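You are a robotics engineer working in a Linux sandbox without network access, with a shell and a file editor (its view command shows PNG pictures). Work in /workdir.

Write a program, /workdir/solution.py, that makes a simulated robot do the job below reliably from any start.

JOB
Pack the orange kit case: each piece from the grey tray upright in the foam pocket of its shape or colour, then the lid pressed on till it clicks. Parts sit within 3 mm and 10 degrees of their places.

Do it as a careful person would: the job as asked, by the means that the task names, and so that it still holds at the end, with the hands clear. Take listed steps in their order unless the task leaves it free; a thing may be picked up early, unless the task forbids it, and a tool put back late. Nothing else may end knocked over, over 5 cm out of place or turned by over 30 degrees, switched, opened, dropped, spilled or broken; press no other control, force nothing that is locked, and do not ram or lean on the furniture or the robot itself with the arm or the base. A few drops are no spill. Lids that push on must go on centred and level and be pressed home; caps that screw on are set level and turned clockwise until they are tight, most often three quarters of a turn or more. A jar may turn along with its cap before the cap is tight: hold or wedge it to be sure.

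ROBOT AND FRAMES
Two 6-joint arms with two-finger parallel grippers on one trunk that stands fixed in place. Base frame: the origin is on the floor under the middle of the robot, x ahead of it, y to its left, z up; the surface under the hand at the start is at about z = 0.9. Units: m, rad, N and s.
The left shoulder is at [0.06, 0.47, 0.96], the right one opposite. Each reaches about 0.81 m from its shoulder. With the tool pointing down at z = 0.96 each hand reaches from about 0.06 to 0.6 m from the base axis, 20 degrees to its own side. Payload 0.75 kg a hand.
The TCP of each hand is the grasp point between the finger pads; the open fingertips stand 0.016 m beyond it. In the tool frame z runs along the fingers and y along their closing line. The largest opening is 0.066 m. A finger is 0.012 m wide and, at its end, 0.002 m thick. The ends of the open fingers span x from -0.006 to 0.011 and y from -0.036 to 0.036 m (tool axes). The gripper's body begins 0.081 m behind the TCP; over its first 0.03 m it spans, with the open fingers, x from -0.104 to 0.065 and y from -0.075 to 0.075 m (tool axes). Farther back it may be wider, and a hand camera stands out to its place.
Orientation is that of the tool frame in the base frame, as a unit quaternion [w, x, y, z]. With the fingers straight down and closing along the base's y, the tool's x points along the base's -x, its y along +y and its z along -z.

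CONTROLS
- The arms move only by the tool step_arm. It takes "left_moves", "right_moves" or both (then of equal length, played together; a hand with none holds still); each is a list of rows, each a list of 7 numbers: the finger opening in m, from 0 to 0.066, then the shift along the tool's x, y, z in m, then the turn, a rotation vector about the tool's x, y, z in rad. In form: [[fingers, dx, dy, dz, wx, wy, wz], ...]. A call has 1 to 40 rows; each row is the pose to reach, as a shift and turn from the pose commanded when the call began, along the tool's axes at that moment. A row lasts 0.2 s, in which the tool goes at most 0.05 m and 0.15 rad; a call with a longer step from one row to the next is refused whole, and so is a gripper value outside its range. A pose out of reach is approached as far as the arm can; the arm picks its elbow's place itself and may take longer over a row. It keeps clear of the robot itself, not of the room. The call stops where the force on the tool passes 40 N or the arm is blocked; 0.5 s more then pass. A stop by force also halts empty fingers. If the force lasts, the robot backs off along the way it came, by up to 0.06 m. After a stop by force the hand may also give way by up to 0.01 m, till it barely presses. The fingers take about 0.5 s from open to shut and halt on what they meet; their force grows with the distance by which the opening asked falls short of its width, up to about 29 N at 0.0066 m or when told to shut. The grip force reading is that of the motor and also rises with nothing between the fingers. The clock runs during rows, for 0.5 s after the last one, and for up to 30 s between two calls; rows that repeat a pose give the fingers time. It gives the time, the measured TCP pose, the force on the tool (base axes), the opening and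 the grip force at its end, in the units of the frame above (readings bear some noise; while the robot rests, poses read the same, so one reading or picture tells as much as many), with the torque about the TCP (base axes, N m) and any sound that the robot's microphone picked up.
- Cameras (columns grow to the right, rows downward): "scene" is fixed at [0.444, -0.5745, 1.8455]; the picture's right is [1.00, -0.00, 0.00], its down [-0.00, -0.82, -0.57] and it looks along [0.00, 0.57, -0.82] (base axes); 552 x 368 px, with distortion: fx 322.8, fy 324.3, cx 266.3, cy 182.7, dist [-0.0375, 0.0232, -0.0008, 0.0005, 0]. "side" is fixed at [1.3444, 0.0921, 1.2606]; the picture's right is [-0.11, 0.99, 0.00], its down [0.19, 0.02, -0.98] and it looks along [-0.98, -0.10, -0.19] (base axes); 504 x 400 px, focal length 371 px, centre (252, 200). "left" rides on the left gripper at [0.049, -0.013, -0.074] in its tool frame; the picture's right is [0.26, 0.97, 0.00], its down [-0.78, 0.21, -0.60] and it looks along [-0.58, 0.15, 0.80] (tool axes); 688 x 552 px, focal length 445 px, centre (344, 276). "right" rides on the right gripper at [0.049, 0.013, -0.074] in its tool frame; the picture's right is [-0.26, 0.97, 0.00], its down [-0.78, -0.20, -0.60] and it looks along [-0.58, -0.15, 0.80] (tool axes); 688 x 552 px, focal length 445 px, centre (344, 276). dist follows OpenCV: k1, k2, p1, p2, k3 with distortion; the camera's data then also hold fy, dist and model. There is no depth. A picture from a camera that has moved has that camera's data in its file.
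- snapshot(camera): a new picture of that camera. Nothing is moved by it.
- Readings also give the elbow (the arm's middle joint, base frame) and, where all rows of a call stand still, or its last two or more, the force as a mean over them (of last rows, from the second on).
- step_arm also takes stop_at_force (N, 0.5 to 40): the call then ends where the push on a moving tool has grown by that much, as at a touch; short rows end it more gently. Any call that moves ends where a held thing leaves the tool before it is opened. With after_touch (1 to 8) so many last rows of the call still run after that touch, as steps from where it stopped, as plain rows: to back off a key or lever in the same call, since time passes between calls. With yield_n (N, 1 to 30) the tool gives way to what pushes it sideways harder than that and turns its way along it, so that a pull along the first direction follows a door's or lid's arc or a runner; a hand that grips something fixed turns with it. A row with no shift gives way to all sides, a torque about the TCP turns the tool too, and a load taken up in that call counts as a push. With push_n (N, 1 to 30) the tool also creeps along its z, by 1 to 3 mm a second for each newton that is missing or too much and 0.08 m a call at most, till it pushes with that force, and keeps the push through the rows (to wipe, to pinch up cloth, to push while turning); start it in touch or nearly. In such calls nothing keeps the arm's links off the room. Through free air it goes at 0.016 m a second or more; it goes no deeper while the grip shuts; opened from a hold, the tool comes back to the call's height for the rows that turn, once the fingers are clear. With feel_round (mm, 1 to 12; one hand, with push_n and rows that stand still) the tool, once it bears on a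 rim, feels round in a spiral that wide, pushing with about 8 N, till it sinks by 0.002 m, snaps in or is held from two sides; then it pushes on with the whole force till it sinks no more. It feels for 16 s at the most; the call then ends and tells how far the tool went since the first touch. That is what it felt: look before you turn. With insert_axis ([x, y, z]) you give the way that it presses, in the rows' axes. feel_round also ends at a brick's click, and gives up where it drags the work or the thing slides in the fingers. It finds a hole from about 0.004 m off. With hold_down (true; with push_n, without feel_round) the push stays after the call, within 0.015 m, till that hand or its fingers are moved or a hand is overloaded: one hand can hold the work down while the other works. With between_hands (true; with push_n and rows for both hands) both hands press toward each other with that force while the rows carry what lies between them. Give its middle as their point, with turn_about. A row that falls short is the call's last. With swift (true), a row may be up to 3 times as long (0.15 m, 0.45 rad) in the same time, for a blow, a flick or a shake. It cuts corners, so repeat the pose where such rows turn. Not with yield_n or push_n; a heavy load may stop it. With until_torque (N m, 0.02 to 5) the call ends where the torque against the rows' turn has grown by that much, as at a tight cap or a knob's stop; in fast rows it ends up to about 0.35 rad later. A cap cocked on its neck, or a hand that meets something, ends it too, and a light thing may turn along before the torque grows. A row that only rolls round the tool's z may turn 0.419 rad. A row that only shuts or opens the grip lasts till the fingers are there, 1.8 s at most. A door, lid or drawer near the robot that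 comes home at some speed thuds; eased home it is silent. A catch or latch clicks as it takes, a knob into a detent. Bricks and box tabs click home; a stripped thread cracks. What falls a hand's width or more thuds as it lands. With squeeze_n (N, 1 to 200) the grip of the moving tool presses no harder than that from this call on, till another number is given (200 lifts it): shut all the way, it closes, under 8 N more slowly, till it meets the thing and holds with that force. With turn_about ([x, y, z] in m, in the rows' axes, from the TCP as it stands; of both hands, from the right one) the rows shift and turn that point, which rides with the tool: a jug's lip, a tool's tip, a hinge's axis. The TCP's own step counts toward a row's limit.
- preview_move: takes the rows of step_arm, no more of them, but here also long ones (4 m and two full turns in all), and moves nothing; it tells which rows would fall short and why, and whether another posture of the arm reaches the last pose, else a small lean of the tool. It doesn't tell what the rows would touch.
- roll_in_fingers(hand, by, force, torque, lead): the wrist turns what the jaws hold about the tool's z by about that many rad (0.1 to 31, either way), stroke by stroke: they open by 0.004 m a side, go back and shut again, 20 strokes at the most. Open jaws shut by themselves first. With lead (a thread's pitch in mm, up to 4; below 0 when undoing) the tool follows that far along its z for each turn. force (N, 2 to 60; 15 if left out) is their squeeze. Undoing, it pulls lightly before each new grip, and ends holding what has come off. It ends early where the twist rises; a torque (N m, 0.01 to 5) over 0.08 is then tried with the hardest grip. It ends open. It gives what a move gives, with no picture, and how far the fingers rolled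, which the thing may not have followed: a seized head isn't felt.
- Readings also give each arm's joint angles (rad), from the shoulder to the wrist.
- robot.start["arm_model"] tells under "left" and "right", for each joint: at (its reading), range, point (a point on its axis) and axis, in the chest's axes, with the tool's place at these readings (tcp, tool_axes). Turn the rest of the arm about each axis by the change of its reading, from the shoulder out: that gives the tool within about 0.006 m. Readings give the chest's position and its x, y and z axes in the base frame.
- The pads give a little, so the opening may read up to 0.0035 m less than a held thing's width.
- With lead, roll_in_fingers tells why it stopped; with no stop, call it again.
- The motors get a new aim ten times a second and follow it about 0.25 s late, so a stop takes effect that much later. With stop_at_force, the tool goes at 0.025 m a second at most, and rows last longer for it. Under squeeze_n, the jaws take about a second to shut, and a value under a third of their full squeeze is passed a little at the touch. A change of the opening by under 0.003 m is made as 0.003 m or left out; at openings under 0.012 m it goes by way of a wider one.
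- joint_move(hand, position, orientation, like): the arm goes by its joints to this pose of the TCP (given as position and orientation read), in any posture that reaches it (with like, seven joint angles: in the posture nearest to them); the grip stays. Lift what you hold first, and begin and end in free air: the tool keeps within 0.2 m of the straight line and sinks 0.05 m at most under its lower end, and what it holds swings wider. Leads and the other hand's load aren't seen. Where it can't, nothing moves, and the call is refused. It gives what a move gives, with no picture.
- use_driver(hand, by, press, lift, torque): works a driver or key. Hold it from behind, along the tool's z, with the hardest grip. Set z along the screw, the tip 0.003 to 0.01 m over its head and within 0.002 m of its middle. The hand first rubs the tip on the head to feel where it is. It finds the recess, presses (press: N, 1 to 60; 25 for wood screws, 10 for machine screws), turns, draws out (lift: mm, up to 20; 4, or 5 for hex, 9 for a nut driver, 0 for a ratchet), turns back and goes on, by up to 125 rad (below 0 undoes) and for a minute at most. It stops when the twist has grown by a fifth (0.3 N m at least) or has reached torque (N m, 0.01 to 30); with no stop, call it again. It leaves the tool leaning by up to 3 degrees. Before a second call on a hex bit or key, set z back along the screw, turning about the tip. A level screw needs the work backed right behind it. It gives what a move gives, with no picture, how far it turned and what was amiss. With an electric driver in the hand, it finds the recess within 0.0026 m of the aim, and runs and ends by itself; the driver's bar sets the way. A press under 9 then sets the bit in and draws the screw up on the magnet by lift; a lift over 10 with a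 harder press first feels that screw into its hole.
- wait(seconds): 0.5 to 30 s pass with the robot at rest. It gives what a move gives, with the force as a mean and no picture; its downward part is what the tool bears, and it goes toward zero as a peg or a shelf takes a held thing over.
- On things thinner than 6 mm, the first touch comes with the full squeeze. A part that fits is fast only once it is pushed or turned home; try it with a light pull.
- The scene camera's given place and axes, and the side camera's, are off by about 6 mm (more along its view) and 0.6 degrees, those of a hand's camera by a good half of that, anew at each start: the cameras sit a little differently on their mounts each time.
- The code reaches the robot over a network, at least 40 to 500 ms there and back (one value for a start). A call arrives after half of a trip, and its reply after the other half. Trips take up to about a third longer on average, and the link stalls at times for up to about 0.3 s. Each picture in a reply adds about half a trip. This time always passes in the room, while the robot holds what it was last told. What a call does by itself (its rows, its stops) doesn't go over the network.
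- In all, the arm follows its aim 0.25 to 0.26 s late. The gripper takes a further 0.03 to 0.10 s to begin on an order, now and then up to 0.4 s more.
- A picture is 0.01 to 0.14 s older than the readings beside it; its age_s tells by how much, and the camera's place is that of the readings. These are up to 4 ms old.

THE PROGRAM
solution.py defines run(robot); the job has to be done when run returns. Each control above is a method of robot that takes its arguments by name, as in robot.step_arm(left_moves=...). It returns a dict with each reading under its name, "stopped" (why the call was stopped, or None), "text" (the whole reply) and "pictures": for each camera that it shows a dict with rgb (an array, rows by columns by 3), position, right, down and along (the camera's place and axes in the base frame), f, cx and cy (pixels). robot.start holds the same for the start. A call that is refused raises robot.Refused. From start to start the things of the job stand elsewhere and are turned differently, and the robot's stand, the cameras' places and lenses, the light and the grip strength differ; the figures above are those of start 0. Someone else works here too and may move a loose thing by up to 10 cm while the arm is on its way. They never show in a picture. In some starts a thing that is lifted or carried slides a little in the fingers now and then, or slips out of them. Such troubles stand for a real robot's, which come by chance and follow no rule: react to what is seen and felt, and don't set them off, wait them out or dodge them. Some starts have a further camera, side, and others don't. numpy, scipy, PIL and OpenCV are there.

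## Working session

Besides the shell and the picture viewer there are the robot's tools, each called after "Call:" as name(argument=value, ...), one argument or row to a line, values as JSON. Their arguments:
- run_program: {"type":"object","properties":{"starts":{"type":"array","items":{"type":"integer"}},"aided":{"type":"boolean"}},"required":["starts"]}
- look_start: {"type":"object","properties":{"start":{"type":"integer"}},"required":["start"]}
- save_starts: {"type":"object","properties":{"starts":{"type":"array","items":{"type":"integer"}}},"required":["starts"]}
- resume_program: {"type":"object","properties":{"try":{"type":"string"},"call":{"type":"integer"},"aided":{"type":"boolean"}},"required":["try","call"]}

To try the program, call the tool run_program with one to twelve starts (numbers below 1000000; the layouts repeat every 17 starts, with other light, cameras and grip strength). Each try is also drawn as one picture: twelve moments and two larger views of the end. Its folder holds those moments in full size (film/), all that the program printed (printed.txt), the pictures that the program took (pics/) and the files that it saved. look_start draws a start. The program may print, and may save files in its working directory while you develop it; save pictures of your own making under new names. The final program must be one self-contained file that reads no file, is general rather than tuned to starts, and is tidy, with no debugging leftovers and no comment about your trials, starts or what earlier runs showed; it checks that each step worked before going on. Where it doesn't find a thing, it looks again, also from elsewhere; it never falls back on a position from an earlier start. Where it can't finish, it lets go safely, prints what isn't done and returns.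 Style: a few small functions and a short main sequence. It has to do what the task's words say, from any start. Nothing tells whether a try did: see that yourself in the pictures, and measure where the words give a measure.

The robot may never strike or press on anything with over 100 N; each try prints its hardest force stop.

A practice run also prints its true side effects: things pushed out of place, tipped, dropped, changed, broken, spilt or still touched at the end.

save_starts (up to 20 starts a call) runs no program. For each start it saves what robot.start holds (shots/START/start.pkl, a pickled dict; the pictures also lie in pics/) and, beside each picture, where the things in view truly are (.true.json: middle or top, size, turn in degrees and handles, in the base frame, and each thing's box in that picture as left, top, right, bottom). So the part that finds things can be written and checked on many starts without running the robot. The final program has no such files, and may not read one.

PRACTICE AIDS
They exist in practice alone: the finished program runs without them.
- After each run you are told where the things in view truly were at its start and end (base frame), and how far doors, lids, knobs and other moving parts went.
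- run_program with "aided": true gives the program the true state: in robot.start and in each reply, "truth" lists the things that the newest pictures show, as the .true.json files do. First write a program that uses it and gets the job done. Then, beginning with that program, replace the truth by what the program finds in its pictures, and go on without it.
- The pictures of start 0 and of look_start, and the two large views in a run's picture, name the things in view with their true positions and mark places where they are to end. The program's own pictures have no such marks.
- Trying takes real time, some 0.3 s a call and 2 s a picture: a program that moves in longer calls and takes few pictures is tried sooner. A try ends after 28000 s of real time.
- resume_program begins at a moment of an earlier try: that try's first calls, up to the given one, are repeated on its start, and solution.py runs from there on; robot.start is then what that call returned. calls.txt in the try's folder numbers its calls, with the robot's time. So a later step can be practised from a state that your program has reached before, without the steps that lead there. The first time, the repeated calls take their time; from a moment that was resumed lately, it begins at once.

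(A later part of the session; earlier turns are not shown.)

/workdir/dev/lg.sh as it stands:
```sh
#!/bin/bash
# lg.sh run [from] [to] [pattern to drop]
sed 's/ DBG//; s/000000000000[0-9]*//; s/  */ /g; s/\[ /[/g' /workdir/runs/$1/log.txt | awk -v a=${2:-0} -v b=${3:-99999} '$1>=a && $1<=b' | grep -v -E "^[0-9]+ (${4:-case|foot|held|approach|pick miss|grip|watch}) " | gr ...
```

Call:
run_program(
  starts=[30,31,40,44,45,49,50,43,42,39,34,35],
)

```text
start 30: the program ran to its end; ended at 940 s after 375 calls; force stops 0; side effects: none; picture: runs/035_start30/film.png
truly, at the start (base frame, m): trial meter middle [0.534, 0.394, 0.927], turned -87.0 degrees; spare battery pack middle [0.479, 0.329, 0.929], turned 36.0 degrees; sealant bottle middle [0.428, 0.277, 0.93], turned -55.0 degrees; pipe union middle [0.427, 0.199, 0.927], turned -43.0 degrees; pipe union middle [0.502, 0.194, 0.927], turned 74.0 degrees; hot line transmitter middle [0.49, 0.281, 0.93], turned -175.0 degrees; cold line transmitter middle [0.573, 0.278, 0.93], turned -78.0 degrees; radio module middle [0.481, 0.414, 0.93], turned 104.0 degrees; orange case lid middle [0.496, -0.325, 0.936], turned -166.0 degrees; flash button middle [0.677, -0.543, 0.943], slid to -0.0 (shut 0.0, open 0.002)
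truly, at the end (base frame, m): trial meter middle [0.572, 0.065, 0.933], turned -89.0 degrees; spare battery pack middle [0.573, -0.025, 0.935], turned -88.0 degrees; sealant bottle middle [0.573, -0.073, 0.936], turned -84.0 degrees; pipe union middle [0.503, 0.107, 0.933], turned -43.0 degrees; pipe union middle [0.503, 0.058, 0.933], turned 60.0 degrees; hot line transmitter middle [0.504, 0.012, 0.936], turned 170.0 degrees; cold line transmitter middle [0.505, -0.031, 0.936], turned -85.0 degrees; radio module middle [0.506, -0.075, 0.936], turned 90.0 degrees; orange case lid middle [0.534, 0.016, 0.96], turned -89.0 degrees; kit goods tray middle [0.493, 0.322, 0.905], turned -87.0 degrees
truly, parts that move: flash button slides from 0 (shut) to 2 (open) mm: -0 at the start, -0 to -0 on the way, -0 at the end; programmer lid turns from 0 (shut) to 105 (open) degrees: -0 at the start, -0 to -0 on the way, -0 at the end; hand pump plunger slides from 0 (shut) to 35 (open) mm: -0 at the start, -0 to -0 on the way, -0 at the end; red vent tap turns from 0 (shut) to 90 (open) degrees: 90 at the start, 90 to 90 on the way, 90 at the end; brass union nut turns from 0 (shut) to 360 (open) degrees: 0 at the start, 0 to 0 on the way, 0 at the end; meter power button slides from 0 (shut) to 1 (open) mm: -0 at the start, -0 to -0 on the way, -0 at the end; left double base unit door turns from 0 (shut) to 108 (open) degrees: 0 at the start, 0 to 0 on the way, 0 at the end
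The case is packed and its lid has clicked shut.
calls 375 real 1423

start 31: the program ran to its end; ended at 1343 s after 439 calls; force stops 0; side effects: none; picture: runs/035_start31/film.png
truly, at the start (base frame, m): trial meter middle [0.588, 0.323, 0.927], turned 99.0 degrees; spare battery pack middle [0.564, 0.138, 0.929], turned 140.0 degrees; sealant bottle middle [0.479, 0.357, 0.93], turned -84.0 degrees; pipe union middle [0.596, 0.217, 0.927], turned 93.0 degrees; pipe union middle [0.487, 0.185, 0.927], turned -94.0 degrees; hot line transmitter middle [0.547, 0.226, 0.93], turned -123.0 degrees; cold line transmitter middle [0.484, 0.302, 0.93], turned -84.0 degrees; radio module middle [0.5, 0.135, 0.93], turned -165.0 degrees; orange case lid middle [0.57, -0.385, 0.936], turned 86.0 degrees; kit goods tray middle [0.538, 0.247, 0.905], turned -84.0 degrees; orange kit case middle [0.615, -0.08, 0.915], turned -90.0 degrees
truly, at the end (base frame, m): trial meter middle [0.619, -0.034, 0.933], turned 91.0 degrees; spare battery pack middle [0.462, -0.109, 0.925], turned 89.0 degrees; sealant bottle middle [0.619, -0.172, 0.936], turned -113.0 degrees; pipe union middle [0.549, 0.007, 0.933], turned 77.0 degrees; pipe union middle [0.55, -0.04, 0.933], turned -54.0 degrees; hot line transmitter middle [0.55, -0.086, 0.936], turned -63.0 degrees; cold line transmitter middle [0.551, -0.13, 0.936], turned -99.0 degrees; radio module middle [0.551, -0.174, 0.936], turned -90.0 degrees; orange case lid middle [0.57, -0.385, 0.936], turned 86.0 degrees
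truly, parts that move: brass union nut turns from 0 (shut) to 360 (open) degrees: 0 at the start, 0 to 0 on the way, 0 at the end; programmer lid turns from 0 (shut) to 105 (open) degrees: -0 at the start, -0 to -0 on the way, -0 at the end; hand pump plunger slides from 0 (shut) to 35 (open) mm: -0 at the start, -0 to -0 on the way, -0 at the end; meter power button slides from 0 (shut) to 1 (open) mm: -0 at the start, -0 to -0 on the way, -0 at the end; back nuts drawer slides from 0 (shut) to 105 (open) mm: 0 at the start, 0 to 0 on the way, 0 at the end; left double base unit door turns from 0 (shut) to 108 (open) degrees: 0 at the start, 0 to 0 on the way, 0 at the end; spacers drawer slides from 0 (shut) to 105 (open) mm: 0 at the start, 0 to 0 on the way, 0 at the end; spare drawer slides from 0 (shut) to 105 (open) mm: 0 at the start, 0 to 0 on the way, 0 at the end
Stopped by an error: TimeoutError('budget')
Not in place: battery, lid
calls 439 real 2044

start 40: the program ran to its end; ended at 817 s after 341 calls; force stops 0; side effects: none; picture: runs/035_start40/film.png
truly, at the start (base frame, m): trial meter middle [0.47, 0.302, 0.927], turned -90.0 degrees; spare battery pack middle [0.387, 0.107, 0.929], turned 168.0 degrees; sealant bottle middle [0.349, 0.309, 0.93], turned -19.0 degrees; pipe union middle [0.499, 0.177, 0.927], turned -7.0 degrees; pipe union middle [0.484, 0.108, 0.927], turned 170.0 degrees; hot line transmitter middle [0.319, 0.181, 0.926], turned -140.0 degrees; cold line transmitter middle [0.344, 0.445, 0.912], turned -10.0 degrees; radio module middle [0.397, 0.155, 0.93], turned 87.0 degrees; orange case lid middle [0.511, -0.382, 0.938], turned 19.0 degrees; orange kit case middle [0.465, -0.08, 0.915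], turned -90.0 degrees; kit goods tray middle [0.426, 0.232, 0.905], turned -90.0 degrees; display lens middle [0.628, -0.238, 0.904], turned 145.0 degrees; printed meter cover middle [0.665, 0.123, 0.928], turned 2.0 degrees
truly, at the end (base frame, m): trial meter middle [0.503, -0.032, 0.933], turned -90.0 degrees; spare battery pack middle [0.503, -0.122, 0.935], turned 90.0 degrees; sealant bottle middle [0.503, -0.17, 0.936], turned -50.0 degrees; pipe union middle [0.435, 0.01, 0.933], turned -23.0 degrees; pipe union middle [0.436, -0.037, 0.933], turned 155.0 degrees; hot line transmitter middle [0.435, -0.083, 0.936], turned 176.0 degrees; cold line transmitter middle [0.434, -0.127, 0.936], turned -100.0 degrees; radio module middle [0.436, -0.17, 0.936], turned 90.0 degrees; orange case lid middle [0.465, -0.08, 0.96], turned 90.0 degrees; flash button middle [0.577, -0.643, 0.943], slid to -0.0 (shut 0.0, open 0.002); failed resin print middle [0.577, 0.564, 0.917], turned -65.0 degrees; programmer lid middle [0.649, -0.6, 0.959], turned to -0.0 degrees (shut 0.0, open 105.0); board programmer middle [0.635, -0.6, 0.927], turned -90.0 degrees; top tool drawer middle [0.499, 0.68, 0.779], slid to 0.0 (shut 0.0, open 0.475); kit goods tray middle [0.426, 0.232, 0.905], turned -90.0 degrees
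truly, parts that move: top tool drawer slides from 0 (shut) to 475 (open) mm: 0 at the start, 0 to 0 on the way, 0 at the end; programmer lid turns from 0 (shut) to 105 (open) degrees: -0 at the start, -0 to -0 on the way, -0 at the end; meter power button slides from 0 (shut) to 1 (open) mm: -0 at the start, -0 to -0 on the way, -0 at the end; hand pump plunger slides from 0 (shut) to 35 (open) mm: -0 at the start, -0 to -0 on the way, -0 at the end; brass union nut turns from 0 (shut) to 360 (open) degrees: 0 at the start, 0 to 0 on the way, 0 at the end; flash button slides from 0 (shut) to 2 (open) mm: -0 at the start, -0 to -0 on the way, -0 at the end; back nuts drawer slides from 0 (shut) to 105 (open) mm: 0 at the start, 0 to 0 on the way, 0 at the end; board test button slides from 0 (shut) to 0 (open) mm: -0 at the start, -0 to -0 on the way, -0 at the end
The case is packed and its lid has clicked shut.
calls 341 real 1194

start 44: the program ran to its end; ended at 765 s after 332 calls; force stops 0; side effects: none; picture: runs/035_start44/film.png
truly, at the start (base frame, m): trial meter middle [0.433, 0.378, 0.927], turned -12.0 degrees; spare battery pack middle [0.373, 0.255, 0.929], turned -98.0 degrees; sealant bottle middle [0.414, 0.473, 0.93], turned -94.0 degrees; pipe union middle [0.498, 0.306, 0.927], turned -94.0 degrees; pipe union middle [0.42, 0.308, 0.927], turned 48.0 degrees; hot line transmitter middle [0.507, 0.232, 0.93], turned 43.0 degrees; cold line transmitter middle [0.555, 0.351, 0.92], turned 67.0 degrees; radio module middle [0.443, 0.169, 0.926], turned -173.0 degrees; orange case lid middle [0.467, -0.348, 0.936], turned 179.0 degrees; kit goods tray middle [0.453, 0.355, 0.905], turned -94.0 degrees; flash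 button middle [0.627, -0.543, 0.943], slid to -0.0 (shut 0.0, open 0.002); orange kit case middle [0.515, 0.02, 0.915], turned -90.0 degrees; programmer lid middle [0.7, -0.5, 0.959], turned to -0.0 degrees (shut 0.0, open 105.0)
truly, at the end (base frame, m): trial meter middle [0.548, 0.07, 0.933], turned -91.0 degrees; spare battery pack middle [0.544, -0.019, 0.935], turned -91.0 degrees; sealant bottle middle [0.545, -0.067, 0.936], turned -158.0 degrees; pipe union middle [0.48, 0.066, 0.933], turned -122.0 degrees; pipe union middle [0.481, 0.114, 0.933], turned 32.0 degrees; hot line transmitter middle [0.478, 0.021, 0.936], turned 12.0 degrees; cold line transmitter middle [0.477, -0.023, 0.936], turned 121.0 degrees; radio module middle [0.475, -0.066, 0.936], turned 89.0 degrees; orange case lid middle [0.508, 0.023, 0.96], turned -92.0 degrees; kit goods tray middle [0.453, 0.355, 0.905], turned -94.0 degrees; flash button middle [0.627, -0.543, 0.943], slid to -0.0 (shut 0.0, open 0.002); failed resin print middle [0.627, 0.664, 0.917], turned -65.0 degrees
truly, parts that move: flash button slides from 0 (shut) to 2 (open) mm: -0 at the start, -0 to -0 on the way, -0 at the end; programmer lid turns from 0 (shut) to 105 (open) degrees: -0 at the start, -0 to -0 on the way, -0 at the end; hand pump plunger slides from 0 (shut) to 35 (open) mm: -0 at the start, -0 to -0 on the way, -0 at the end; red vent tap turns from 0 (shut) to 90 (open) degrees: 90 at the start, 90 to 90 on the way, 90 at the end; brass union nut turns from 0 (shut) to 360 (open) degrees: 0 at the start, 0 to 0 on the way, 0 at the end; back nuts drawer slides from 0 (shut) to 105 (open) mm: 0 at the start, 0 to 0 on the way, 0 at the end; spacers drawer slides from 0 (shut) to 105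 (open) mm: 0 at the start, 0 to 0 on the way, 0 at the end; meter power button slides from 0 (shut) to 1 (open) mm: -0 at the start, -0 to -0 on the way, -0 at the end
The case is packed and its lid has clicked shut.
calls 332 real 1072

start 45: the program ran to its end; ended at 1327 s after 611 calls; force stops 1, the hardest at 44 N; side effects: none; picture: runs/035_start45/film.png
truly, at the start (base frame, m): trial meter middle [0.558, 0.42, 0.927], turned -79.0 degrees; spare battery pack middle [0.516, 0.301, 0.929], turned -5.0 degrees; sealant bottle middle [0.474, 0.499, 0.926], turned 62.0 degrees; pipe union middle [0.572, 0.315, 0.927], turned -65.0 degrees; pipe union middle [0.539, 0.228, 0.927], turned -6.0 degrees; hot line transmitter middle [0.631, 0.285, 0.927], turned 73.0 degrees; cold line transmitter middle [0.496, 0.167, 0.926], turned -134.0 degrees; radio module middle [0.415, 0.474, 0.926], turned 26.0 degrees; orange case lid middle [0.501, -0.282, 0.936], turned -5.0 degrees; kit goods tray middle [0.525, 0.332, 0.905], turned -90.0 degrees; orange kit case middle [0.565, 0.02, 0.915], turned -90.0 degrees; flash button middle [0.677, -0.543, 0.943], slid to -0.0 (shut 0.0, open 0.002)
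truly, at the end (base frame, m): trial meter middle [0.573, 0.065, 0.933], turned -90.0 degrees; spare battery pack middle [0.573, -0.023, 0.935], turned -89.0 degrees; sealant bottle middle [0.572, -0.072, 0.936], turned -87.0 degrees; pipe union middle [0.506, 0.107, 0.933], turned -145.0 degrees; pipe union middle [0.505, 0.059, 0.933], turned -25.0 degrees; hot line transmitter middle [0.504, 0.014, 0.936], turned 12.0 degrees; cold line transmitter middle [0.504, -0.029, 0.936], turned -164.0 degrees; radio module middle [0.504, -0.072, 0.936], turned -1.0 degrees; orange case lid middle [0.522, -0.282, 0.938], turned -7.0 degrees; kit goods tray middle [0.525, 0.332, 0.905], turned -90.0 degrees
truly, parts that move: flash button slides from 0 (shut) to 2 (open) mm: -0 at the start, -0 to -0 on the way, -0 at the end; brass union nut turns from 0 (shut) to 360 (open) degrees: 0 at the start, 0 to 0 on the way, 0 at the end; meter power button slides from 0 (shut) to 1 (open) mm: -0 at the start, -0 to -0 on the way, -0 at the end; programmer lid turns from 0 (shut) to 105 (open) degrees: -0 at the start, -0 to -0 on the way, -0 at the end; hand pump plunger slides from 0 (shut) to 35 (open) mm: -0 at the start, -0 to -0 on the way, -0 at the end; logger rocker switch turns from -11 (shut) to 11 (open) degrees: -11 at the start, -11 to -11 on the way, -11 at the end; spacers drawer slides from 0 (shut) to 105 (open) mm: 0 at the start, 0 to 0 on the way, 0 at the end; spare drawer slides from 0 (shut) to 105 (open) mm: 0 at the start, 0 to 0 on the way, 0 at the end
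Stopped by an error: TimeoutError('budget')
Not in place: lid
calls 611 real 2048

start 49: the program ran to its end; ended at 1106 s after 391 calls; force stops 0; side effects: none; picture: runs/035_start49/film.png
truly, at the start (base frame, m): trial meter middle [0.47, 0.302, 0.927], turned -90.0 degrees; spare battery pack middle [0.356, 0.157, 0.929], turned 155.0 degrees; sealant bottle middle [0.363, 0.362, 0.93], turned -134.0 degrees; pipe union middle [0.397, 0.29, 0.927], turned -160.0 degrees; pipe union middle [0.425, 0.202, 0.927], turned -173.0 degrees; hot line transmitter middle [0.466, 0.149, 0.93], turned 11.0 degrees; cold line transmitter middle [0.531, 0.204, 0.927], turned -20.0 degrees; radio module middle [0.533, 0.136, 0.928], turned -150.0 degrees; orange case lid middle [0.46, -0.337, 0.938], turned -2.0 degrees; kit goods tray middle [0.425, 0.232, 0.905], turned -90.0 degrees; orange kit case middle [0.465, -0.08, 0.915], turned -90.0 degrees; flash button middle [0.577, -0.643, 0.943], slid to -0.0 (shut 0.0, open 0.002); printed meter cover middle [0.665, 0.123, 0.928], turned 3.0 degrees; programmer lid middle [0.65, -0.6, 0.959], turned to -0.0 degrees (shut 0.0, open 105.0); board programmer middle [0.635, -0.6, 0.927], turned -90.0 degrees
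truly, at the end (base frame, m): trial meter middle [0.504, -0.032, 0.933], turned -90.0 degrees; spare battery pack middle [0.503, -0.122, 0.935], turned 90.0 degrees; sealant bottle middle [0.504, -0.17, 0.936], turned 180.0 degrees; pipe union middle [0.435, 0.01, 0.933], turned -159.0 degrees; pipe union middle [0.436, -0.039, 0.933], turned 171.0 degrees; hot line transmitter middle [0.436, -0.084, 0.936], turned 24.0 degrees; cold line transmitter middle [0.435, -0.128, 0.936], turned -96.0 degrees; radio module middle [0.436, -0.171, 0.936], turned -90.0 degrees; orange case lid middle [0.466, -0.08, 0.96], turned 91.0 degrees; failed resin print middle [0.577, 0.564, 0.917], turned -65.0 degrees; back nuts drawer middle [0.618, 0.7, 1.027], slid to 0.0 (shut 0.0, open 0.105); programmer lid middle [0.65, -0.6, 0.959], turned to -0.0 degrees (shut 0.0, open 105.0); board programmer middle [0.635, -0.6, 0.927], turned -90.0 degrees
truly, parts that move: flash button slides from 0 (shut) to 2 (open) mm: -0 at the start, -0 to -0 on the way, -0 at the end; programmer lid turns from 0 (shut) to 105 (open) degrees: -0 at the start, -0 to -0 on the way, -0 at the end; back nuts drawer slides from 0 (shut) to 105 (open) mm: 0 at the start, 0 to 0 on the way, 0 at the end; meter power button slides from 0 (shut) to 1 (open) mm: -0 at the start, -0 to -0 on the way, -0 at the end; brass union nut turns from 0 (shut) to 360 (open) degrees: 0 at the start, 0 to 0 on the way, 0 at the end; spacers drawer slides from 0 (shut) to 105 (open) mm: 0 at the start, 0 to 0 on the way, 0 at the end; spare drawer slides from 0 (shut) to 105 (open) mm: 0 at the start, 0 to 0 on the way, 0 at the end; logger rocker switch turns from -11 (shut) to 11 (open) degrees: -11 at the start,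 -11 to -11 on the way, -11 at the end
The case is packed and its lid has clicked shut.
calls 391 real 1760

start 50: the program ran to its end; ended at 743 s after 336 calls; force stops 0; side effects: none; picture: runs/035_start50/film.png
truly, at the start (base frame, m): trial meter middle [0.454, 0.376, 0.927], turned 52.0 degrees; spare battery pack middle [0.369, 0.195, 0.929], turned -76.0 degrees; sealant bottle middle [0.356, 0.34, 0.93], turned -174.0 degrees; pipe union middle [0.473, 0.237, 0.927], turned -90.0 degrees; pipe union middle [0.396, 0.279, 0.927], turned -81.0 degrees; hot line transmitter middle [0.483, 0.171, 0.93], turned -169.0 degrees; cold line transmitter middle [0.44, 0.172, 0.93], turned 69.0 degrees; radio module middle [0.285, 0.212, 0.911], turned 180.0 degrees; orange case lid middle [0.41, -0.36, 0.936], turned 91.0 degrees; kit goods tray middle [0.425, 0.282, 0.905], turned -90.0 degrees; flash button middle [0.577, -0.593, 0.943], slid to -0.0 (shut 0.0, open 0.002); programmer lid middle [0.65, -0.55, 0.959], turned to -0.0 degrees (shut 0.0, open 105.0); board programmer middle [0.635, -0.55, 0.927], turned -90.0 degrees; orange kit case middle [0.465, -0.03, 0.915], turned -90.0 degrees; printed meter cover middle [0.665, 0.173, 0.928], turned 2.0 degrees
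truly, at the end (base frame, m): trial meter middle [0.501, 0.013, 0.933], turned -90.0 degrees; spare battery pack middle [0.499, -0.077, 0.935], turned -91.0 degrees; sealant bottle middle [0.499, -0.124, 0.936], turned 156.0 degrees; pipe union middle [0.433, 0.009, 0.933], turned -109.0 degrees; pipe union middle [0.433, 0.056, 0.933], turned -97.0 degrees; hot line transmitter middle [0.433, -0.038, 0.936], turned 131.0 degrees; cold line transmitter middle [0.431, -0.081, 0.936], turned -7.0 degrees; radio module middle [0.431, -0.123, 0.936], turned -1.0 degrees; orange case lid middle [0.462, -0.034, 0.96], turned 89.0 degrees; failed resin print middle [0.577, 0.614, 0.917], turned -65.0 degrees; kit goods tray middle [0.425, 0.282, 0.905], turned -90.0 degrees; programmer lid middle [0.65, -0.55, 0.959], turned to -0.0 degrees (shut 0.0, open 105.0); board programmer middle [0.635, -0.55, 0.927], turned -90.0 degrees; hand pump plunger middle [0.666, -0.71, 1.022], slid to -0.0 (shut 0.0, open 0.035)
truly, parts that move: flash button slides from 0 (shut) to 2 (open) mm: -0 at the start, -0 to -0 on the way, -0 at the end; programmer lid turns from 0 (shut) to 105 (open) degrees: -0 at the start, -0 to -0 on the way, -0 at the end; spacers drawer slides from 0 (shut) to 105 (open) mm: 0 at the start, 0 to 0 on the way, 0 at the end; hand pump plunger slides from 0 (shut) to 35 (open) mm: -0 at the start, -0 to -0 on the way, -0 at the end; brass union nut turns from 0 (shut) to 360 (open) degrees: 0 at the start, 0 to 0 on the way, 0 at the end; logger rocker switch turns from -11 (shut) to 11 (open) degrees: -11 at the start, -11 to -11 on the way, -11 at the end; meter power button slides from 0 (shut) to 1 (open) mm: -0 at the start, -0 to -0 on the way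, -0 at the end; red vent tap turns from 0 (shut) to 90 (open) degrees: 90 at the start, 90 to 90 on the way, 90 at the end
The case is packed and its lid has clicked shut.
calls 336 real 1192

start 43: the program ran to its end; ended at 891 s after 349 calls; force stops 0; side effects: none; picture: runs/035_start43/film.png
truly, at the start (base frame, m): trial meter middle [0.489, 0.33, 0.927], turned -108.0 degrees; spare battery pack middle [0.447, 0.152, 0.929], turned -74.0 degrees; sealant bottle middle [0.415, 0.261, 0.93], turned 123.0 degrees; pipe union middle [0.494, 0.233, 0.927], turned -111.0 degrees; pipe union middle [0.381, 0.146, 0.927], turned -115.0 degrees; hot line transmitter middle [0.404, 0.203, 0.93], turned -111.0 degrees; cold line transmitter middle [0.397, 0.07, 0.926], turned 134.0 degrees; radio module middle [0.338, 0.08, 0.926], turned 93.0 degrees; orange case lid middle [0.488, -0.324, 0.938], turned 174.0 degrees; kit goods tray middle [0.434, 0.246, 0.905], turned -88.0 degrees; orange kit case middle [0.465, -0.08, 0.915], turned -90.0 degrees; printed meter cover middle [0.694, 0.106, 0.928], turned 0.0 degrees
truly, at the end (base frame, m): trial meter middle [0.504, -0.032, 0.933], turned 90.0 degrees; spare battery pack middle [0.502, -0.122, 0.935], turned -90.0 degrees; sealant bottle middle [0.502, -0.171, 0.936], turned 108.0 degrees; pipe union middle [0.436, -0.039, 0.933], turned -141.0 degrees; pipe union middle [0.435, 0.011, 0.933], turned -116.0 degrees; hot line transmitter middle [0.435, -0.085, 0.936], turned -98.0 degrees; cold line transmitter middle [0.436, -0.127, 0.936], turned 118.0 degrees; radio module middle [0.434, -0.17, 0.936], turned 90.0 degrees; orange case lid middle [0.465, -0.08,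 0.96], turned -90.0 degrees; flash button middle [0.577, -0.643, 0.943], slid to -0.0 (shut 0.0, open 0.002); failed resin print middle [0.577, 0.564, 0.917], turned -65.0 degrees; programmer lid middle [0.649, -0.6, 0.959], turned to -0.0 degrees (shut 0.0, open 105.0); kit goods tray middle [0.434, 0.246, 0.905], turned -88.0 degrees; board programmer middle [0.635, -0.6, 0.927], turned -90.0 degrees
truly, parts that move: flash button slides from 0 (shut) to 2 (open) mm: -0 at the start, -0 to -0 on the way, -0 at the end; programmer lid turns from 0 (shut) to 105 (open) degrees: -0 at the start, -0 to -0 on the way, -0 at the end; back nuts drawer slides from 0 (shut) to 105 (open) mm: 0 at the start, 0 to 0 on the way, 0 at the end; spacers drawer slides from 0 (shut) to 105 (open) mm: 0 at the start, 0 to 0 on the way, 0 at the end; brass union nut turns from 0 (shut) to 360 (open) degrees: 0 at the start, 0 to 0 on the way, 0 at the end; logger rocker switch turns from -11 (shut) to 11 (open) degrees: -11 at the start, -11 to -11 on the way, -11 at the end; meter power button slides from 0 (shut) to 1 (open) mm: -0 at the start, -0 to -0 on the way, -0 at the end; hand pump plunger slides from 0 (shut) to 35 (open) mm: -0 at the start, -0 to -0 on the way, -0 at the end
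The case is packed and its lid has clicked shut.
calls 349 real 1250

start 42: the program ran to its end; ended at 996 s after 364 calls; force stops 0; side effects: none; picture: runs/035_start42/film.png
truly, at the start (base frame, m): trial meter middle [0.506, 0.266, 0.927], turned -90.0 degrees; spare battery pack middle [0.441, 0.107, 0.929], turned 163.0 degrees; sealant bottle middle [0.392, 0.326, 0.93], turned -73.0 degrees; pipe union middle [0.509, 0.151, 0.927], turned -90.0 degrees; pipe union middle [0.413, 0.201, 0.927], turned -90.0 degrees; hot line transmitter middle [0.579, 0.17, 0.926], turned 122.0 degrees; cold line transmitter middle [0.463, 0.018, 0.926], turned 48.0 degrees; radio module middle [0.455, 0.152, 0.93], turned -113.0 degrees; orange case lid middle [0.445, -0.422, 0.936], turned -2.0 degrees; orange kit case middle [0.515, -0.13, 0.915], turned -90.0 degrees; olives drawer middle [0.668, 0.75, 1.027], slid to 0.0 (shut 0.0, open 0.105); back nuts drawer middle [0.668, 0.65, 1.027], slid to 0.0 (shut 0.0, open 0.105); rotors drawer middle [0.668, 0.75, 0.973], slid to 0.0 (shut 0.0, open 0.105); seals drawer middle [0.668, 0.85, 1.027], slid to 0.0 (shut 0.0, open 0.105); turbine rotor middle [0.668, 0.754, 0.967], turned 28.0 degrees; cable gland middle [0.634, 0.828, 0.916], turned 13.0 degrees
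truly, at the end (base frame, m): trial meter middle [0.553, -0.083, 0.933], turned -90.0 degrees; spare battery pack middle [0.552, -0.173, 0.935], turned 90.0 degrees; sealant bottle middle [0.553, -0.22, 0.936], turned -132.0 degrees; pipe union middle [0.484, -0.088, 0.933], turned -149.0 degrees; pipe union middle [0.484, -0.041, 0.933], turned -135.0 degrees; hot line transmitter middle [0.484, -0.134, 0.936], turned 122.0 degrees; cold line transmitter middle [0.485, -0.178, 0.936], turned 33.0 degrees; radio module middle [0.484, -0.22, 0.936], turned -90.0 degrees; orange case lid middle [0.515, -0.13, 0.96], turned 90.0 degrees; back nuts drawer middle [0.668, 0.65, 1.027], slid to 0.0 (shut 0.0, open 0.105); failed resin print middle [0.627, 0.514, 0.917], turned -65.0 degrees; spacers drawer middle [0.668, 0.65, 0.973], slid to 0.0 (shut 0.0, open 0.105)
truly, parts that move: olives drawer slides from 0 (shut) to 105 (open) mm: 0 at the start, 0 to 0 on the way, 0 at the end; back nuts drawer slides from 0 (shut) to 105 (open) mm: 0 at the start, 0 to 0 on the way, 0 at the end; rotors drawer slides from 0 (shut) to 105 (open) mm: 0 at the start, 0 to 0 on the way, 0 at the end; seals drawer slides from 0 (shut) to 105 (open) mm: 0 at the start, 0 to 0 on the way, 0 at the end; programmer lid turns from 0 (shut) to 105 (open) degrees: -0 at the start, -0 to -0 on the way, -0 at the end; meter power button slides from 0 (shut) to 1 (open) mm: -0 at the start, -0 to -0 on the way, -0 at the end; brass union nut turns from 0 (shut) to 360 (open) degrees: 0 at the start, 0 to 0 on the way, 0 at the end; spacers drawer slides from 0 (shut) to 105 (open) mm: 0 at the start, 0 to 0 on the way, 0 at the end
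The case is packed and its lid has clicked shut.
calls 364 real 1361

start 39: the program ran to its end; ended at 881 s after 419 calls; force stops 0; side effects: none; picture: runs/035_start39/film.png
truly, at the start (base frame, m): trial meter middle [0.488, 0.325, 0.927], turned -70.0 degrees; spare battery pack middle [0.367, 0.203, 0.929], turned 31.0 degrees; sealant bottle middle [0.472, 0.447, 0.926], turned -97.0 degrees; pipe union middle [0.428, 0.202, 0.927], turned 171.0 degrees; pipe union middle [0.399, 0.264, 0.927], turned -139.0 degrees; hot line transmitter middle [0.497, 0.18, 0.93], turned 74.0 degrees; cold line transmitter middle [0.421, 0.363, 0.93], turned 147.0 degrees; radio module middle [0.314, 0.227, 0.926], turned -15.0 degrees; orange case lid middle [0.476, -0.306, 0.938], turned 61.0 degrees; kit goods tray middle [0.425, 0.282, 0.905], turned -90.0 degrees; flash button middle [0.577, -0.593, 0.943], slid to -0.0 (shut 0.0, open 0.002); orange kit case middle [0.465, -0.03, 0.915], turned -90.0 degrees; programmer lid middle [0.65, -0.55, 0.959], turned to -0.0 degrees (shut 0.0, open 105.0); printed meter cover middle [0.684, 0.197, 0.928], turned 3.0 degrees; board programmer middle [0.635, -0.55, 0.927], turned -90.0 degrees
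truly, at the end (base frame, m): trial meter middle [0.503, 0.019, 0.933], turned -90.0 degrees; spare battery pack middle [0.503, -0.072, 0.935], turned 90.0 degrees; sealant bottle middle [0.503, -0.12, 0.936], turned 159.0 degrees; pipe union middle [0.435, 0.012, 0.933], turned 160.0 degrees; pipe union middle [0.436, 0.061, 0.933], turned 16.0 degrees; hot line transmitter middle [0.435, -0.034, 0.936], turned 59.0 degrees; cold line transmitter middle [0.435, -0.076, 0.936], turned 131.0 degrees; radio module middle [0.435, -0.119, 0.936], turned 0.0 degrees; orange case lid middle [0.465, -0.03, 0.96], turned 90.0 degrees; flash button middle [0.577, -0.593, 0.943], slid to -0.0 (shut 0.0, open 0.002); failed resin print middle [0.577, 0.614, 0.917], turned -65.0 degrees; kit goods tray middle [0.425, 0.276, 0.905], turned -89.0 degrees; programmer lid middle [0.65, -0.55, 0.959], turned to -0.0 degrees (shut 0.0, open 105.0); board programmer middle [0.635, -0.55, 0.927], turned -90.0 degrees; hand pump plunger middle [0.666, -0.71, 1.022], slid to -0.0 (shut 0.0, open 0.035)
truly, parts that move: flash button slides from 0 (shut) to 2 (open) mm: -0 at the start, -0 to -0 on the way, -0 at the end; programmer lid turns from 0 (shut) to 105 (open) degrees: -0 at the start, -0 to -0 on the way, -0 at the end; hand pump plunger slides from 0 (shut) to 35 (open) mm: -0 at the start, -0 to -0 on the way, -0 at the end; brass union nut turns from 0 (shut) to 360 (open) degrees: 0 at the start, 0 to 0 on the way, 0 at the end; logger rocker switch turns from -11 (shut) to 11 (open) degrees: -11 at the start, -11 to -11 on the way, -11 at the end; left double base unit door turns from 0 (shut) to 108 (open) degrees: 0 at the start, 0 to 0 on the way, 0 at the end; back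 nuts drawer slides from 0 (shut) to 105 (open) mm: 0 at the start, 0 to 0 on the way, 0 at the end
The case is packed and its lid has clicked shut.
calls 419 real 1249

start 34: the program ran to its end; ended at 774 s after 315 calls; force stops 0; side effects: none; picture: runs/035_start34/film.png
truly, at the start (base frame, m): trial meter middle [0.52, 0.402, 0.927], turned -90.0 degrees; spare battery pack middle [0.423, 0.212, 0.929], turned 16.0 degrees; sealant bottle middle [0.364, 0.484, 0.926], turned 164.0 degrees; pipe union middle [0.488, 0.303, 0.927], turned 18.0 degrees; pipe union middle [0.425, 0.36, 0.927], turned 96.0 degrees; hot line transmitter middle [0.523, 0.246, 0.93], turned 139.0 degrees; cold line transmitter middle [0.461, 0.458, 0.93], turned 98.0 degrees; radio module middle [0.43, 0.41, 0.93], turned 149.0 degrees; orange case lid middle [0.541, -0.264, 0.938], turned 63.0 degrees; kit goods tray middle [0.475, 0.332, 0.905], turned -90.0 degrees; flash button middle [0.627, -0.543, 0.943], slid to -0.0 (shut 0.0, open 0.002); programmer lid middle [0.7, -0.5, 0.959], turned to -0.0 degrees (shut 0.0, open 105.0)
truly, at the end (base frame, m): trial meter middle [0.555, 0.067, 0.933], turned -91.0 degrees; spare battery pack middle [0.552, -0.021, 0.935], turned 90.0 degrees; sealant bottle middle [0.552, -0.07, 0.936], turned 101.0 degrees; pipe union middle [0.486, 0.064, 0.933], turned -11.0 degrees; pipe union middle [0.487, 0.111, 0.933], turned 66.0 degrees; hot line transmitter middle [0.485, 0.018, 0.936], turned 110.0 degrees; cold line transmitter middle [0.485, -0.025, 0.936], turned -52.0 degrees; radio module middle [0.485, -0.069, 0.936], turned 178.0 degrees; orange case lid middle [0.541, -0.264, 0.938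], turned 63.0 degrees; kit goods tray middle [0.475, 0.332, 0.905], turned -90.0 degrees; flash button middle [0.627, -0.543, 0.943], slid to -0.0 (shut 0.0, open 0.002); failed resin print middle [0.627, 0.664, 0.917], turned -65.0 degrees
truly, parts that move: flash button slides from 0 (shut) to 2 (open) mm: -0 at the start, -0 to -0 on the way, -0 at the end; programmer lid turns from 0 (shut) to 105 (open) degrees: -0 at the start, -0 to -0 on the way, -0 at the end; brass union nut turns from 0 (shut) to 360 (open) degrees: 0 at the start, 0 to 0 on the way, 0 at the end; meter power button slides from 0 (shut) to 1 (open) mm: -0 at the start, -0 to -0 on the way, -0 at the end; spare drawer slides from 0 (shut) to 105 (open) mm: 0 at the start, 0 to 0 on the way, 0 at the end; board test button slides from 0 (shut) to 0 (open) mm: -0 at the start, -0 to -0 on the way, -0 at the end
Not in place: lid
calls 315 real 1234

start 35: the program ran to its end; ended at 864 s after 357 calls; force stops 0; side effects: none; picture: runs/035_start35/film.png
truly, at the start (base frame, m): trial meter middle [0.516, 0.344, 0.927], turned -87.0 degrees; spare battery pack middle [0.405, 0.222, 0.929], turned -94.0 degrees; sealant bottle middle [0.438, 0.372, 0.93], turned 92.0 degrees; pipe union middle [0.525, 0.196, 0.927], turned 115.0 degrees; pipe union middle [0.466, 0.17, 0.927], turned -90.0 degrees; hot line transmitter middle [0.469, 0.286, 0.93], turned -94.0 degrees; cold line transmitter middle [0.468, 0.228, 0.93], turned -55.0 degrees; radio module middle [0.58, 0.286, 0.926], turned 94.0 degrees; orange case lid middle [0.575, -0.343, 0.938], turned -178.0 degrees; orange kit case middle [0.515, -0.03, 0.915], turned -90.0 degrees; kit goods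 tray middle [0.474, 0.272, 0.905], turned -87.0 degrees
truly, at the end (base frame, m): trial meter middle [0.552, 0.017, 0.933], turned -90.0 degrees; spare battery pack middle [0.552, -0.072, 0.935], turned -90.0 degrees; sealant bottle middle [0.553, -0.12, 0.936], turned 45.0 degrees; pipe union middle [0.484, 0.013, 0.933], turned 89.0 degrees; pipe union middle [0.484, 0.061, 0.933], turned -105.0 degrees; hot line transmitter middle [0.483, -0.033, 0.936], turned -152.0 degrees; cold line transmitter middle [0.485, -0.077, 0.936], turned 170.0 degrees; radio module middle [0.485, -0.119, 0.936], turned 90.0 degrees; orange case lid middle [0.514, -0.03, 0.96], turned -90.0 degrees; flash button middle [0.627, -0.593, 0.943], slid to -0.0 (shut 0.0, open 0.002); failed resin print middle [0.627, 0.614, 0.917], turned -65.0 degrees; kit goods tray middle [0.473, 0.272, 0.905], turned -87.0 degrees
truly, parts that move: flash button slides from 0 (shut) to 2 (open) mm: -0 at the start, -0 to -0 on the way, -0 at the end; programmer lid turns from 0 (shut) to 105 (open) degrees: -0 at the start, -0 to -0 on the way, -0 at the end; brass union nut turns from 0 (shut) to 360 (open) degrees: 0 at the start, 0 to 0 on the way, 0 at the end; logger rocker switch turns from -11 (shut) to 11 (open) degrees: -11 at the start, -11 to -11 on the way, -11 at the end; board test button slides from 0 (shut) to 0 (open) mm: -0 at the start, -0 to -0 on the way, -0 at the end; meter power button slides from 0 (shut) to 1 (open) mm: -0 at the start, -0 to -0 on the way, -0 at the end
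The case is packed and its lid has clicked shut.
calls 357 real 1224
```

```bash
cd /workdir/dev; echo == 34; ./lg.sh 035_start34 36 44 | cut -c1-110;  ./lg.sh 035_start34 270 400 xx | uniq| cut -c1-110; echo == 45; ./lg.sh 035_start45 335 470 xx | uniq | cut -c1-120 | head -90
```

```text
== 34
36 calibrate left 6 0.82 [0.4 0.2 -0. 1.9 1.6 -0.8] [-3.6 -3. 0.5] [-0.1 0.4 -0. ] [-0.9 -0.7 -1.4] [-1.5 -0.1
39 found lid [540.9 -257.5 935.5] 1 0.59 467
41 locate lid 0.73 393 True [541.8 -257.4 935.5] 0.0
44 found meter [512.5 408.8 925.4] 0 0.62 562
44 found battery [418.6 214.5 924.9] 1 0.84 131
44 found sealant [354.5 492.9 918.3] 133 0.55 126
44 found hot transmitter [518.1 252.1 928.5] 0 0.66 262
44 found union [482.4 308.3 925. ] 0 0.63 252
44 found union [417.9 365.2 926.1] 0 0.55 250
270 case 0.62 535 0.62 535 [0.1 -0.1 0. 0.9 -0.5 1. ]
273 case 0.69 823 0.69 823 [-0. -0.1 -0.1 -1. 0.3 -0.2]
273 seated meter 0.6 582 [0.4 -0.9 0.3 1.5 -0.6 -0.1]
273 seated battery 0.72 251 [0.4 -0.4 1.3 -0.3 0.7 -1. ]
273 seated sealant 0.58 291 [-3.8 -2.1 -0.6 0.6 -2.1 0.6]
273 seated hot transmitter 0.58 356 [0.8 0.3 -0. -0.8 1.1 0.2]
273 seated cold transmitter 0.64 357 [0. 0.6 0.2 -0.2 0.2 0.1]
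273 seated radio 0.73 230 [0.4 0.5 -0.7 0.5 -0.3 -1.1]
273 seated union 0.66 202 [-1.4 2.1 0.3 -1.7 -0.9 0.4]
273 seated union 0.72 99 [-0.7 1. -0.1 -0.3 -0. -1. ]
276 locate lid 0.57 420 True [541.8 -257.4 935.7] 0.0
276 hop lid right slant 50 0.014 9.9 True [513.8 26.6]
278 approach 0.15 217 [-0.2 -0.9 -0.6 -0.3 -0.2 0.7]
280 found lid [542. -257.6 936. ] 2 0.62 397
282 locate lid 0.73 442 True [542.5 -257.9 935.8] 0.0
282 hop lid right slant 50 0.014 9.4 True [513.8 26.6]
284 approach 0.15 218 [-0.3 -1.1 -0.6 -0.5 1. 0.3]
286 found lid [541.8 -257.7 936.1] 2 0.62 397
288 locate lid 0.73 445 True [542.4 -257.9 935.8] 0.0
288 hop lid right slant 50 0.014 9.0 True [513.8 26.6]
290 approach 0.16 217 [-0.3 -1.1 -0.6 -0.3 1. 0.2]
292 found lid [541.9 -257.7 935.9] 2 0.62 395
294 locate lid 0.73 440 True [542.4 -257.8 935.5] 0.0
294 hop lid right slant 50 0.014 8.8 True [513.8 26.6]
296 approach 0.15 216 [-0.3 -1. -0.6 -0.3 0.7 0.6]
298 found lid [541.9 -257.6 936.1] 2 0.62 398
300 locate lid 0.73 441 True [542.3 -257.9 935.5] 0.0
300 hop lid right slant 50 0.014 8.8 True [513.8 26.6]
302 approach 0.16 214 [-0.3 -1. -0.5 -0.2 0.8 0.5]
304 found lid [541.8 -257.6 936.2] 2 0.62 396
306 locate lid 0.73 441 True [542.3 -257.9 935.8] 0.0
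306 hop lid right slant 50 0.014 8.8 True [513.8 26.6]
308 approach 0.17 218 [-0.3 -1.1 -0.5 -0.2 0.9 0.2]
310 found lid [541.7 -257.4 935.9] 2 0.62 397
312 locate lid 0.73 442 True [542.2 -257.7 935.7] 0.0
312 hop lid right slant 50 0.014 8.8 True [513.8 26.6]
314 approach 0.2 216 [-0.2 -1.1 -0.4 0.3 0.8 0.4]
315 Not in place: lid
== 45
336 approach 0.69 208 [-0.1 0.2 0.4 1.2 1. -1.3]
338 pick miss [0.3 0.1 0.7]
339 grip 0.0198 0.021 22.8 [0.3 0.3 0.2]
341 held hot transmitter 0.51 0.55 131 [-0. 1.2 0.8 -0.2 0.1 -2. ]
343 held hot transmitter 0.54 0.54 131 [0. 0.1 -0.1 -0.1 0.1 0.1]
345 set down [1.1 -1. -0.3]
349 locate hot transmitter 0.64 248 False [412.2 146.5 909.5] 90.8
351 locate hot transmitter 0.65 228 True [411.5 145.5 911.7] 89.9
351 hop hot transmitter left slant 55 0.021 9.7 True [509.2 18.7]
354 approach 0.64 209 [0.2 -0.2 0.3 0.8 -0.3 -1.4]
356 pick miss [0.3 -0.3 0. ]
357 grip 0.0198 0.021 21.8 [0.5 0. -0.2]
359 held hot transmitter 0.69 0.7 171 [0.4 0.4 -0.5 0.4 0.5 -0.5]
361 held hot transmitter 0.59 0.56 172 [-0. -0.6 0. -0.5 0.3 2.5]
361 case 0.63 420 0.63 420 [-0. -0.1 -0.1 1.1 0.3 0.4]
363 held hot transmitter 0.51 0.51 172 [-0.1 -0.1 0.1 0.1 -0.1 -0.3]
363 case 0.61 585 0.64 166 [-0. 0.1 -0. -0.2 0.2 0.5]
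365 foot [-0.4 0.4 4.7] [0.1 -0.1 -0.1] [-1. 2.9 -0.4]
366 foot [-0.3 0.3 -7.9] [-0.5 -0.1 0. ] [0.2 -0.4 1.4]
367 foot [0.6 0.9 -16.4] [-0.2 -0.1 0.3] [-0.7 1.4 -0.1]
371 case 0.65 656 0.65 656 [0. -0. 0.1 0.1 -0.3 0.1]
373 case 0.73 617 0.73 617 [-0.1 -0. 0. -0.4 -0.3 0.4]
373 seated hot transmitter 0.52 351 [0.7 -0.2 0.1 -0.1 0.2 -0.1]
376 other battery 0.29 198 0.65 198 [-44.3 -79.9 -4.4 5.8 -3.2 -3.6]
376 locate battery 0.65 198 False [420.6 -66.4 906.7] 92.8
378 locate battery 0.68 198 True [417.3 -62.2 904.1] 92.4
378 letters 41.400927734375 176.5456970214844
378 hop battery right slant 90 0.036 18.8 False [435.8 -83. ]
381 approach 0.62 198 [0.4 -0.2 1.1 3.9 -5.4 4.2]
383 pick miss [-0.1 1.1 1.9]
384 grip 0.0365 0.036 22.1 [-0. 1. 1.6]
386 held battery 0.48 0.52 121 [-1.3 -0.3 -1. 0. 0.9 -2. ]
389 held battery 0.39 0.52 110 [0.3 0.5 0.1 2.3 -0.3 0.6]
393 set down [1.1 1.8 0.4]
397 locate battery 0.79 154 False [416.4 -59.6 904.2] 88.8
397 letters 36.35063934326172 55.66219711303712
401 locate battery 0.82 154 True [422. -65.5 906.8] 89.8
401 letters 52.93636779785156 196.3649108886719
401 hop battery right slant 55 0.036 12.3 True [578.8 -17.4]
405 approach 0.81 108 [-0.1 -0.1 0.1 -2.9 1.9 0.5]
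408 pick miss [1.2 -0.8 2.3]
410 grip 0.0353 0.036 22.2 [-0. 0.4 0.9]
412 held battery 0.9 0.91 82 [0.1 -0. 0.2 1. -0.2 -0.7]
415 held battery 0.83 0.83 82 [0.1 -0. 0. 0.1 0.1 -0.1]
415 case 0.61 467 0.62 468 [0.1 -0.1 0.1 -0.5 0.7 -0.1]
418 held battery 0.55 0.56 82 [0. 0. -0.1 -0. -0.1 0.5]
418 case 0.62 501 0.6 36 [0.1 0.2 0. -0. 0.1 -0.3]
419 foot [-0.7 0.7 4.7] [0.2 0.2 -0.2] [-0.3 0.1 0.6]
420 foot [0.3 0. 0. ] [0.6 -0.4 0.2] [3.6 5. 1.5]
423 held battery 0.83 0.83 82 [-0. 0. 0.1 0.2 0.1 -0.5]
423 case 0.63 468 0.63 468 [0.1 -0.1 -0. 0.3 -0.1 0.1]
426 held battery 0.68 0.68 82 [0. -0. -0.1 -0.1 -0.1 0.6]
426 case 0.63 510 0.71 45 [0.1 0.3 0.1 -0.1 0.1 -0.3]
430 foot [-0.8 -0.3 4.2] [0.1 0.2 0.2] [-1.6 -2.1 -1.2]
431 foot [-0.6 2.2 0.1] [0.4 -1. 0. ] [0.2 1.6 8. ]
432 STOP step_arm stopped in row 5 (right hand): it sank and bears again, or is held from two sides; the commanded pose 
432 foot [4.5 -0.1 -19.6] [0.1 -1.3 -0.4] [0.7 1.6 -0.2]
433 foot [2.5 0.3 -19.4] [-0.4 -0.1 -0.1] [-5. -6.6 1.8]
439 case 0.71 406 0.71 406 [-0. -0. -0.9 -2.6 -2.9 -0.7]
441 case 0.74 630 0.74 630 [0.1 -0. 0. 0.4 1.3 -0. ]
441 seated battery 0.67 234 [0. -1.1 0.3 1.4 0.8 -0.8]
443 case 0.61 908 0.61 908 [0.2 -0.1 0. -0.2 -0.6 0.3]
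445 case 0.65 609 0.65 609 [0. -0. -0.1 0.4 -0.1 -0.1]
445 seated meter 0.56 679 [0.7 -0.2 0.9 -0.4 1.1 0.4]
445 seated battery 0.56 260 [-0.2 3.7 1. -2.4 0.4 0.2]
445 seated sealant 0.53 509 [0.4 -3. -0.2 0.8 0.9 0.9]
445 seated hot transmitter 0.56 355 [-0.1 -0.2 -0.1 -0.2 -0.4 0.3]
445 seated cold transmitter 0.6 355 [-0.6 0.1 0.2 -0.7 -0.3 0.4]
445 seated radio 0.74 314 [0.1 -0.1 -0.9 0.1 -0.3 -0.3]
445 seated union 0.53 200 [-0.4 0.8 -0.1 -0. -0.9 0. ]
445 seated union 0.0 0 [0. 0. -0. 0. -0. 0.]
447 case 0.66 760 0.66 760 [0. -0.1 -0. -0.8 0.2 -0.1]
449 case 0.61 449 0.61 449 [0. 0.1 0.2 -0.1 0.9 0. ]
449 seated union 0.62 200 [-0.9 0.7 0.1 0.3 -1.4 0. ]
451 locate lid 0.67 392 True [510. -276.8 934.1] 0.0
451 hop lid right slant 55 0.014 13.0 True [536.4 23.1]
453 approach 0.31 218 [0.5 -0.3 0.3 1.1 -0.5 1.2]
455 pick miss [0. 0.8 0.5]
456 grip 0.0156 0.014 22.4 [0.1 0.8 0.4]
458 held lid 0.34 0.37 156 [-0.2 -0.1 -1.4 1.6 0.8 -3.4]
460 case 0.69 803 0.69 803 [-0.1 -0.1 -0.2 1.4 -1.4 0.2]
465 watch 0.51 535 [-1.1 0.7 -1.2 -1. -0.7 -3.8]
465 case 0.66 486 0.66 486 [0. -0.3 0. 0.1 -0.1 0.3]
465 rim [-0.8 -0.3 65.8] [65.5 63.1 68.5 66.2]
467 watch 0.13 535 [-0.1 -2.8 0.3 1.8 -1.5 -13.1]
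470 held lid 0.15 0.38 148 [-0.2 -3.1 0.7 -1.9 -0.8 -4.5]
```

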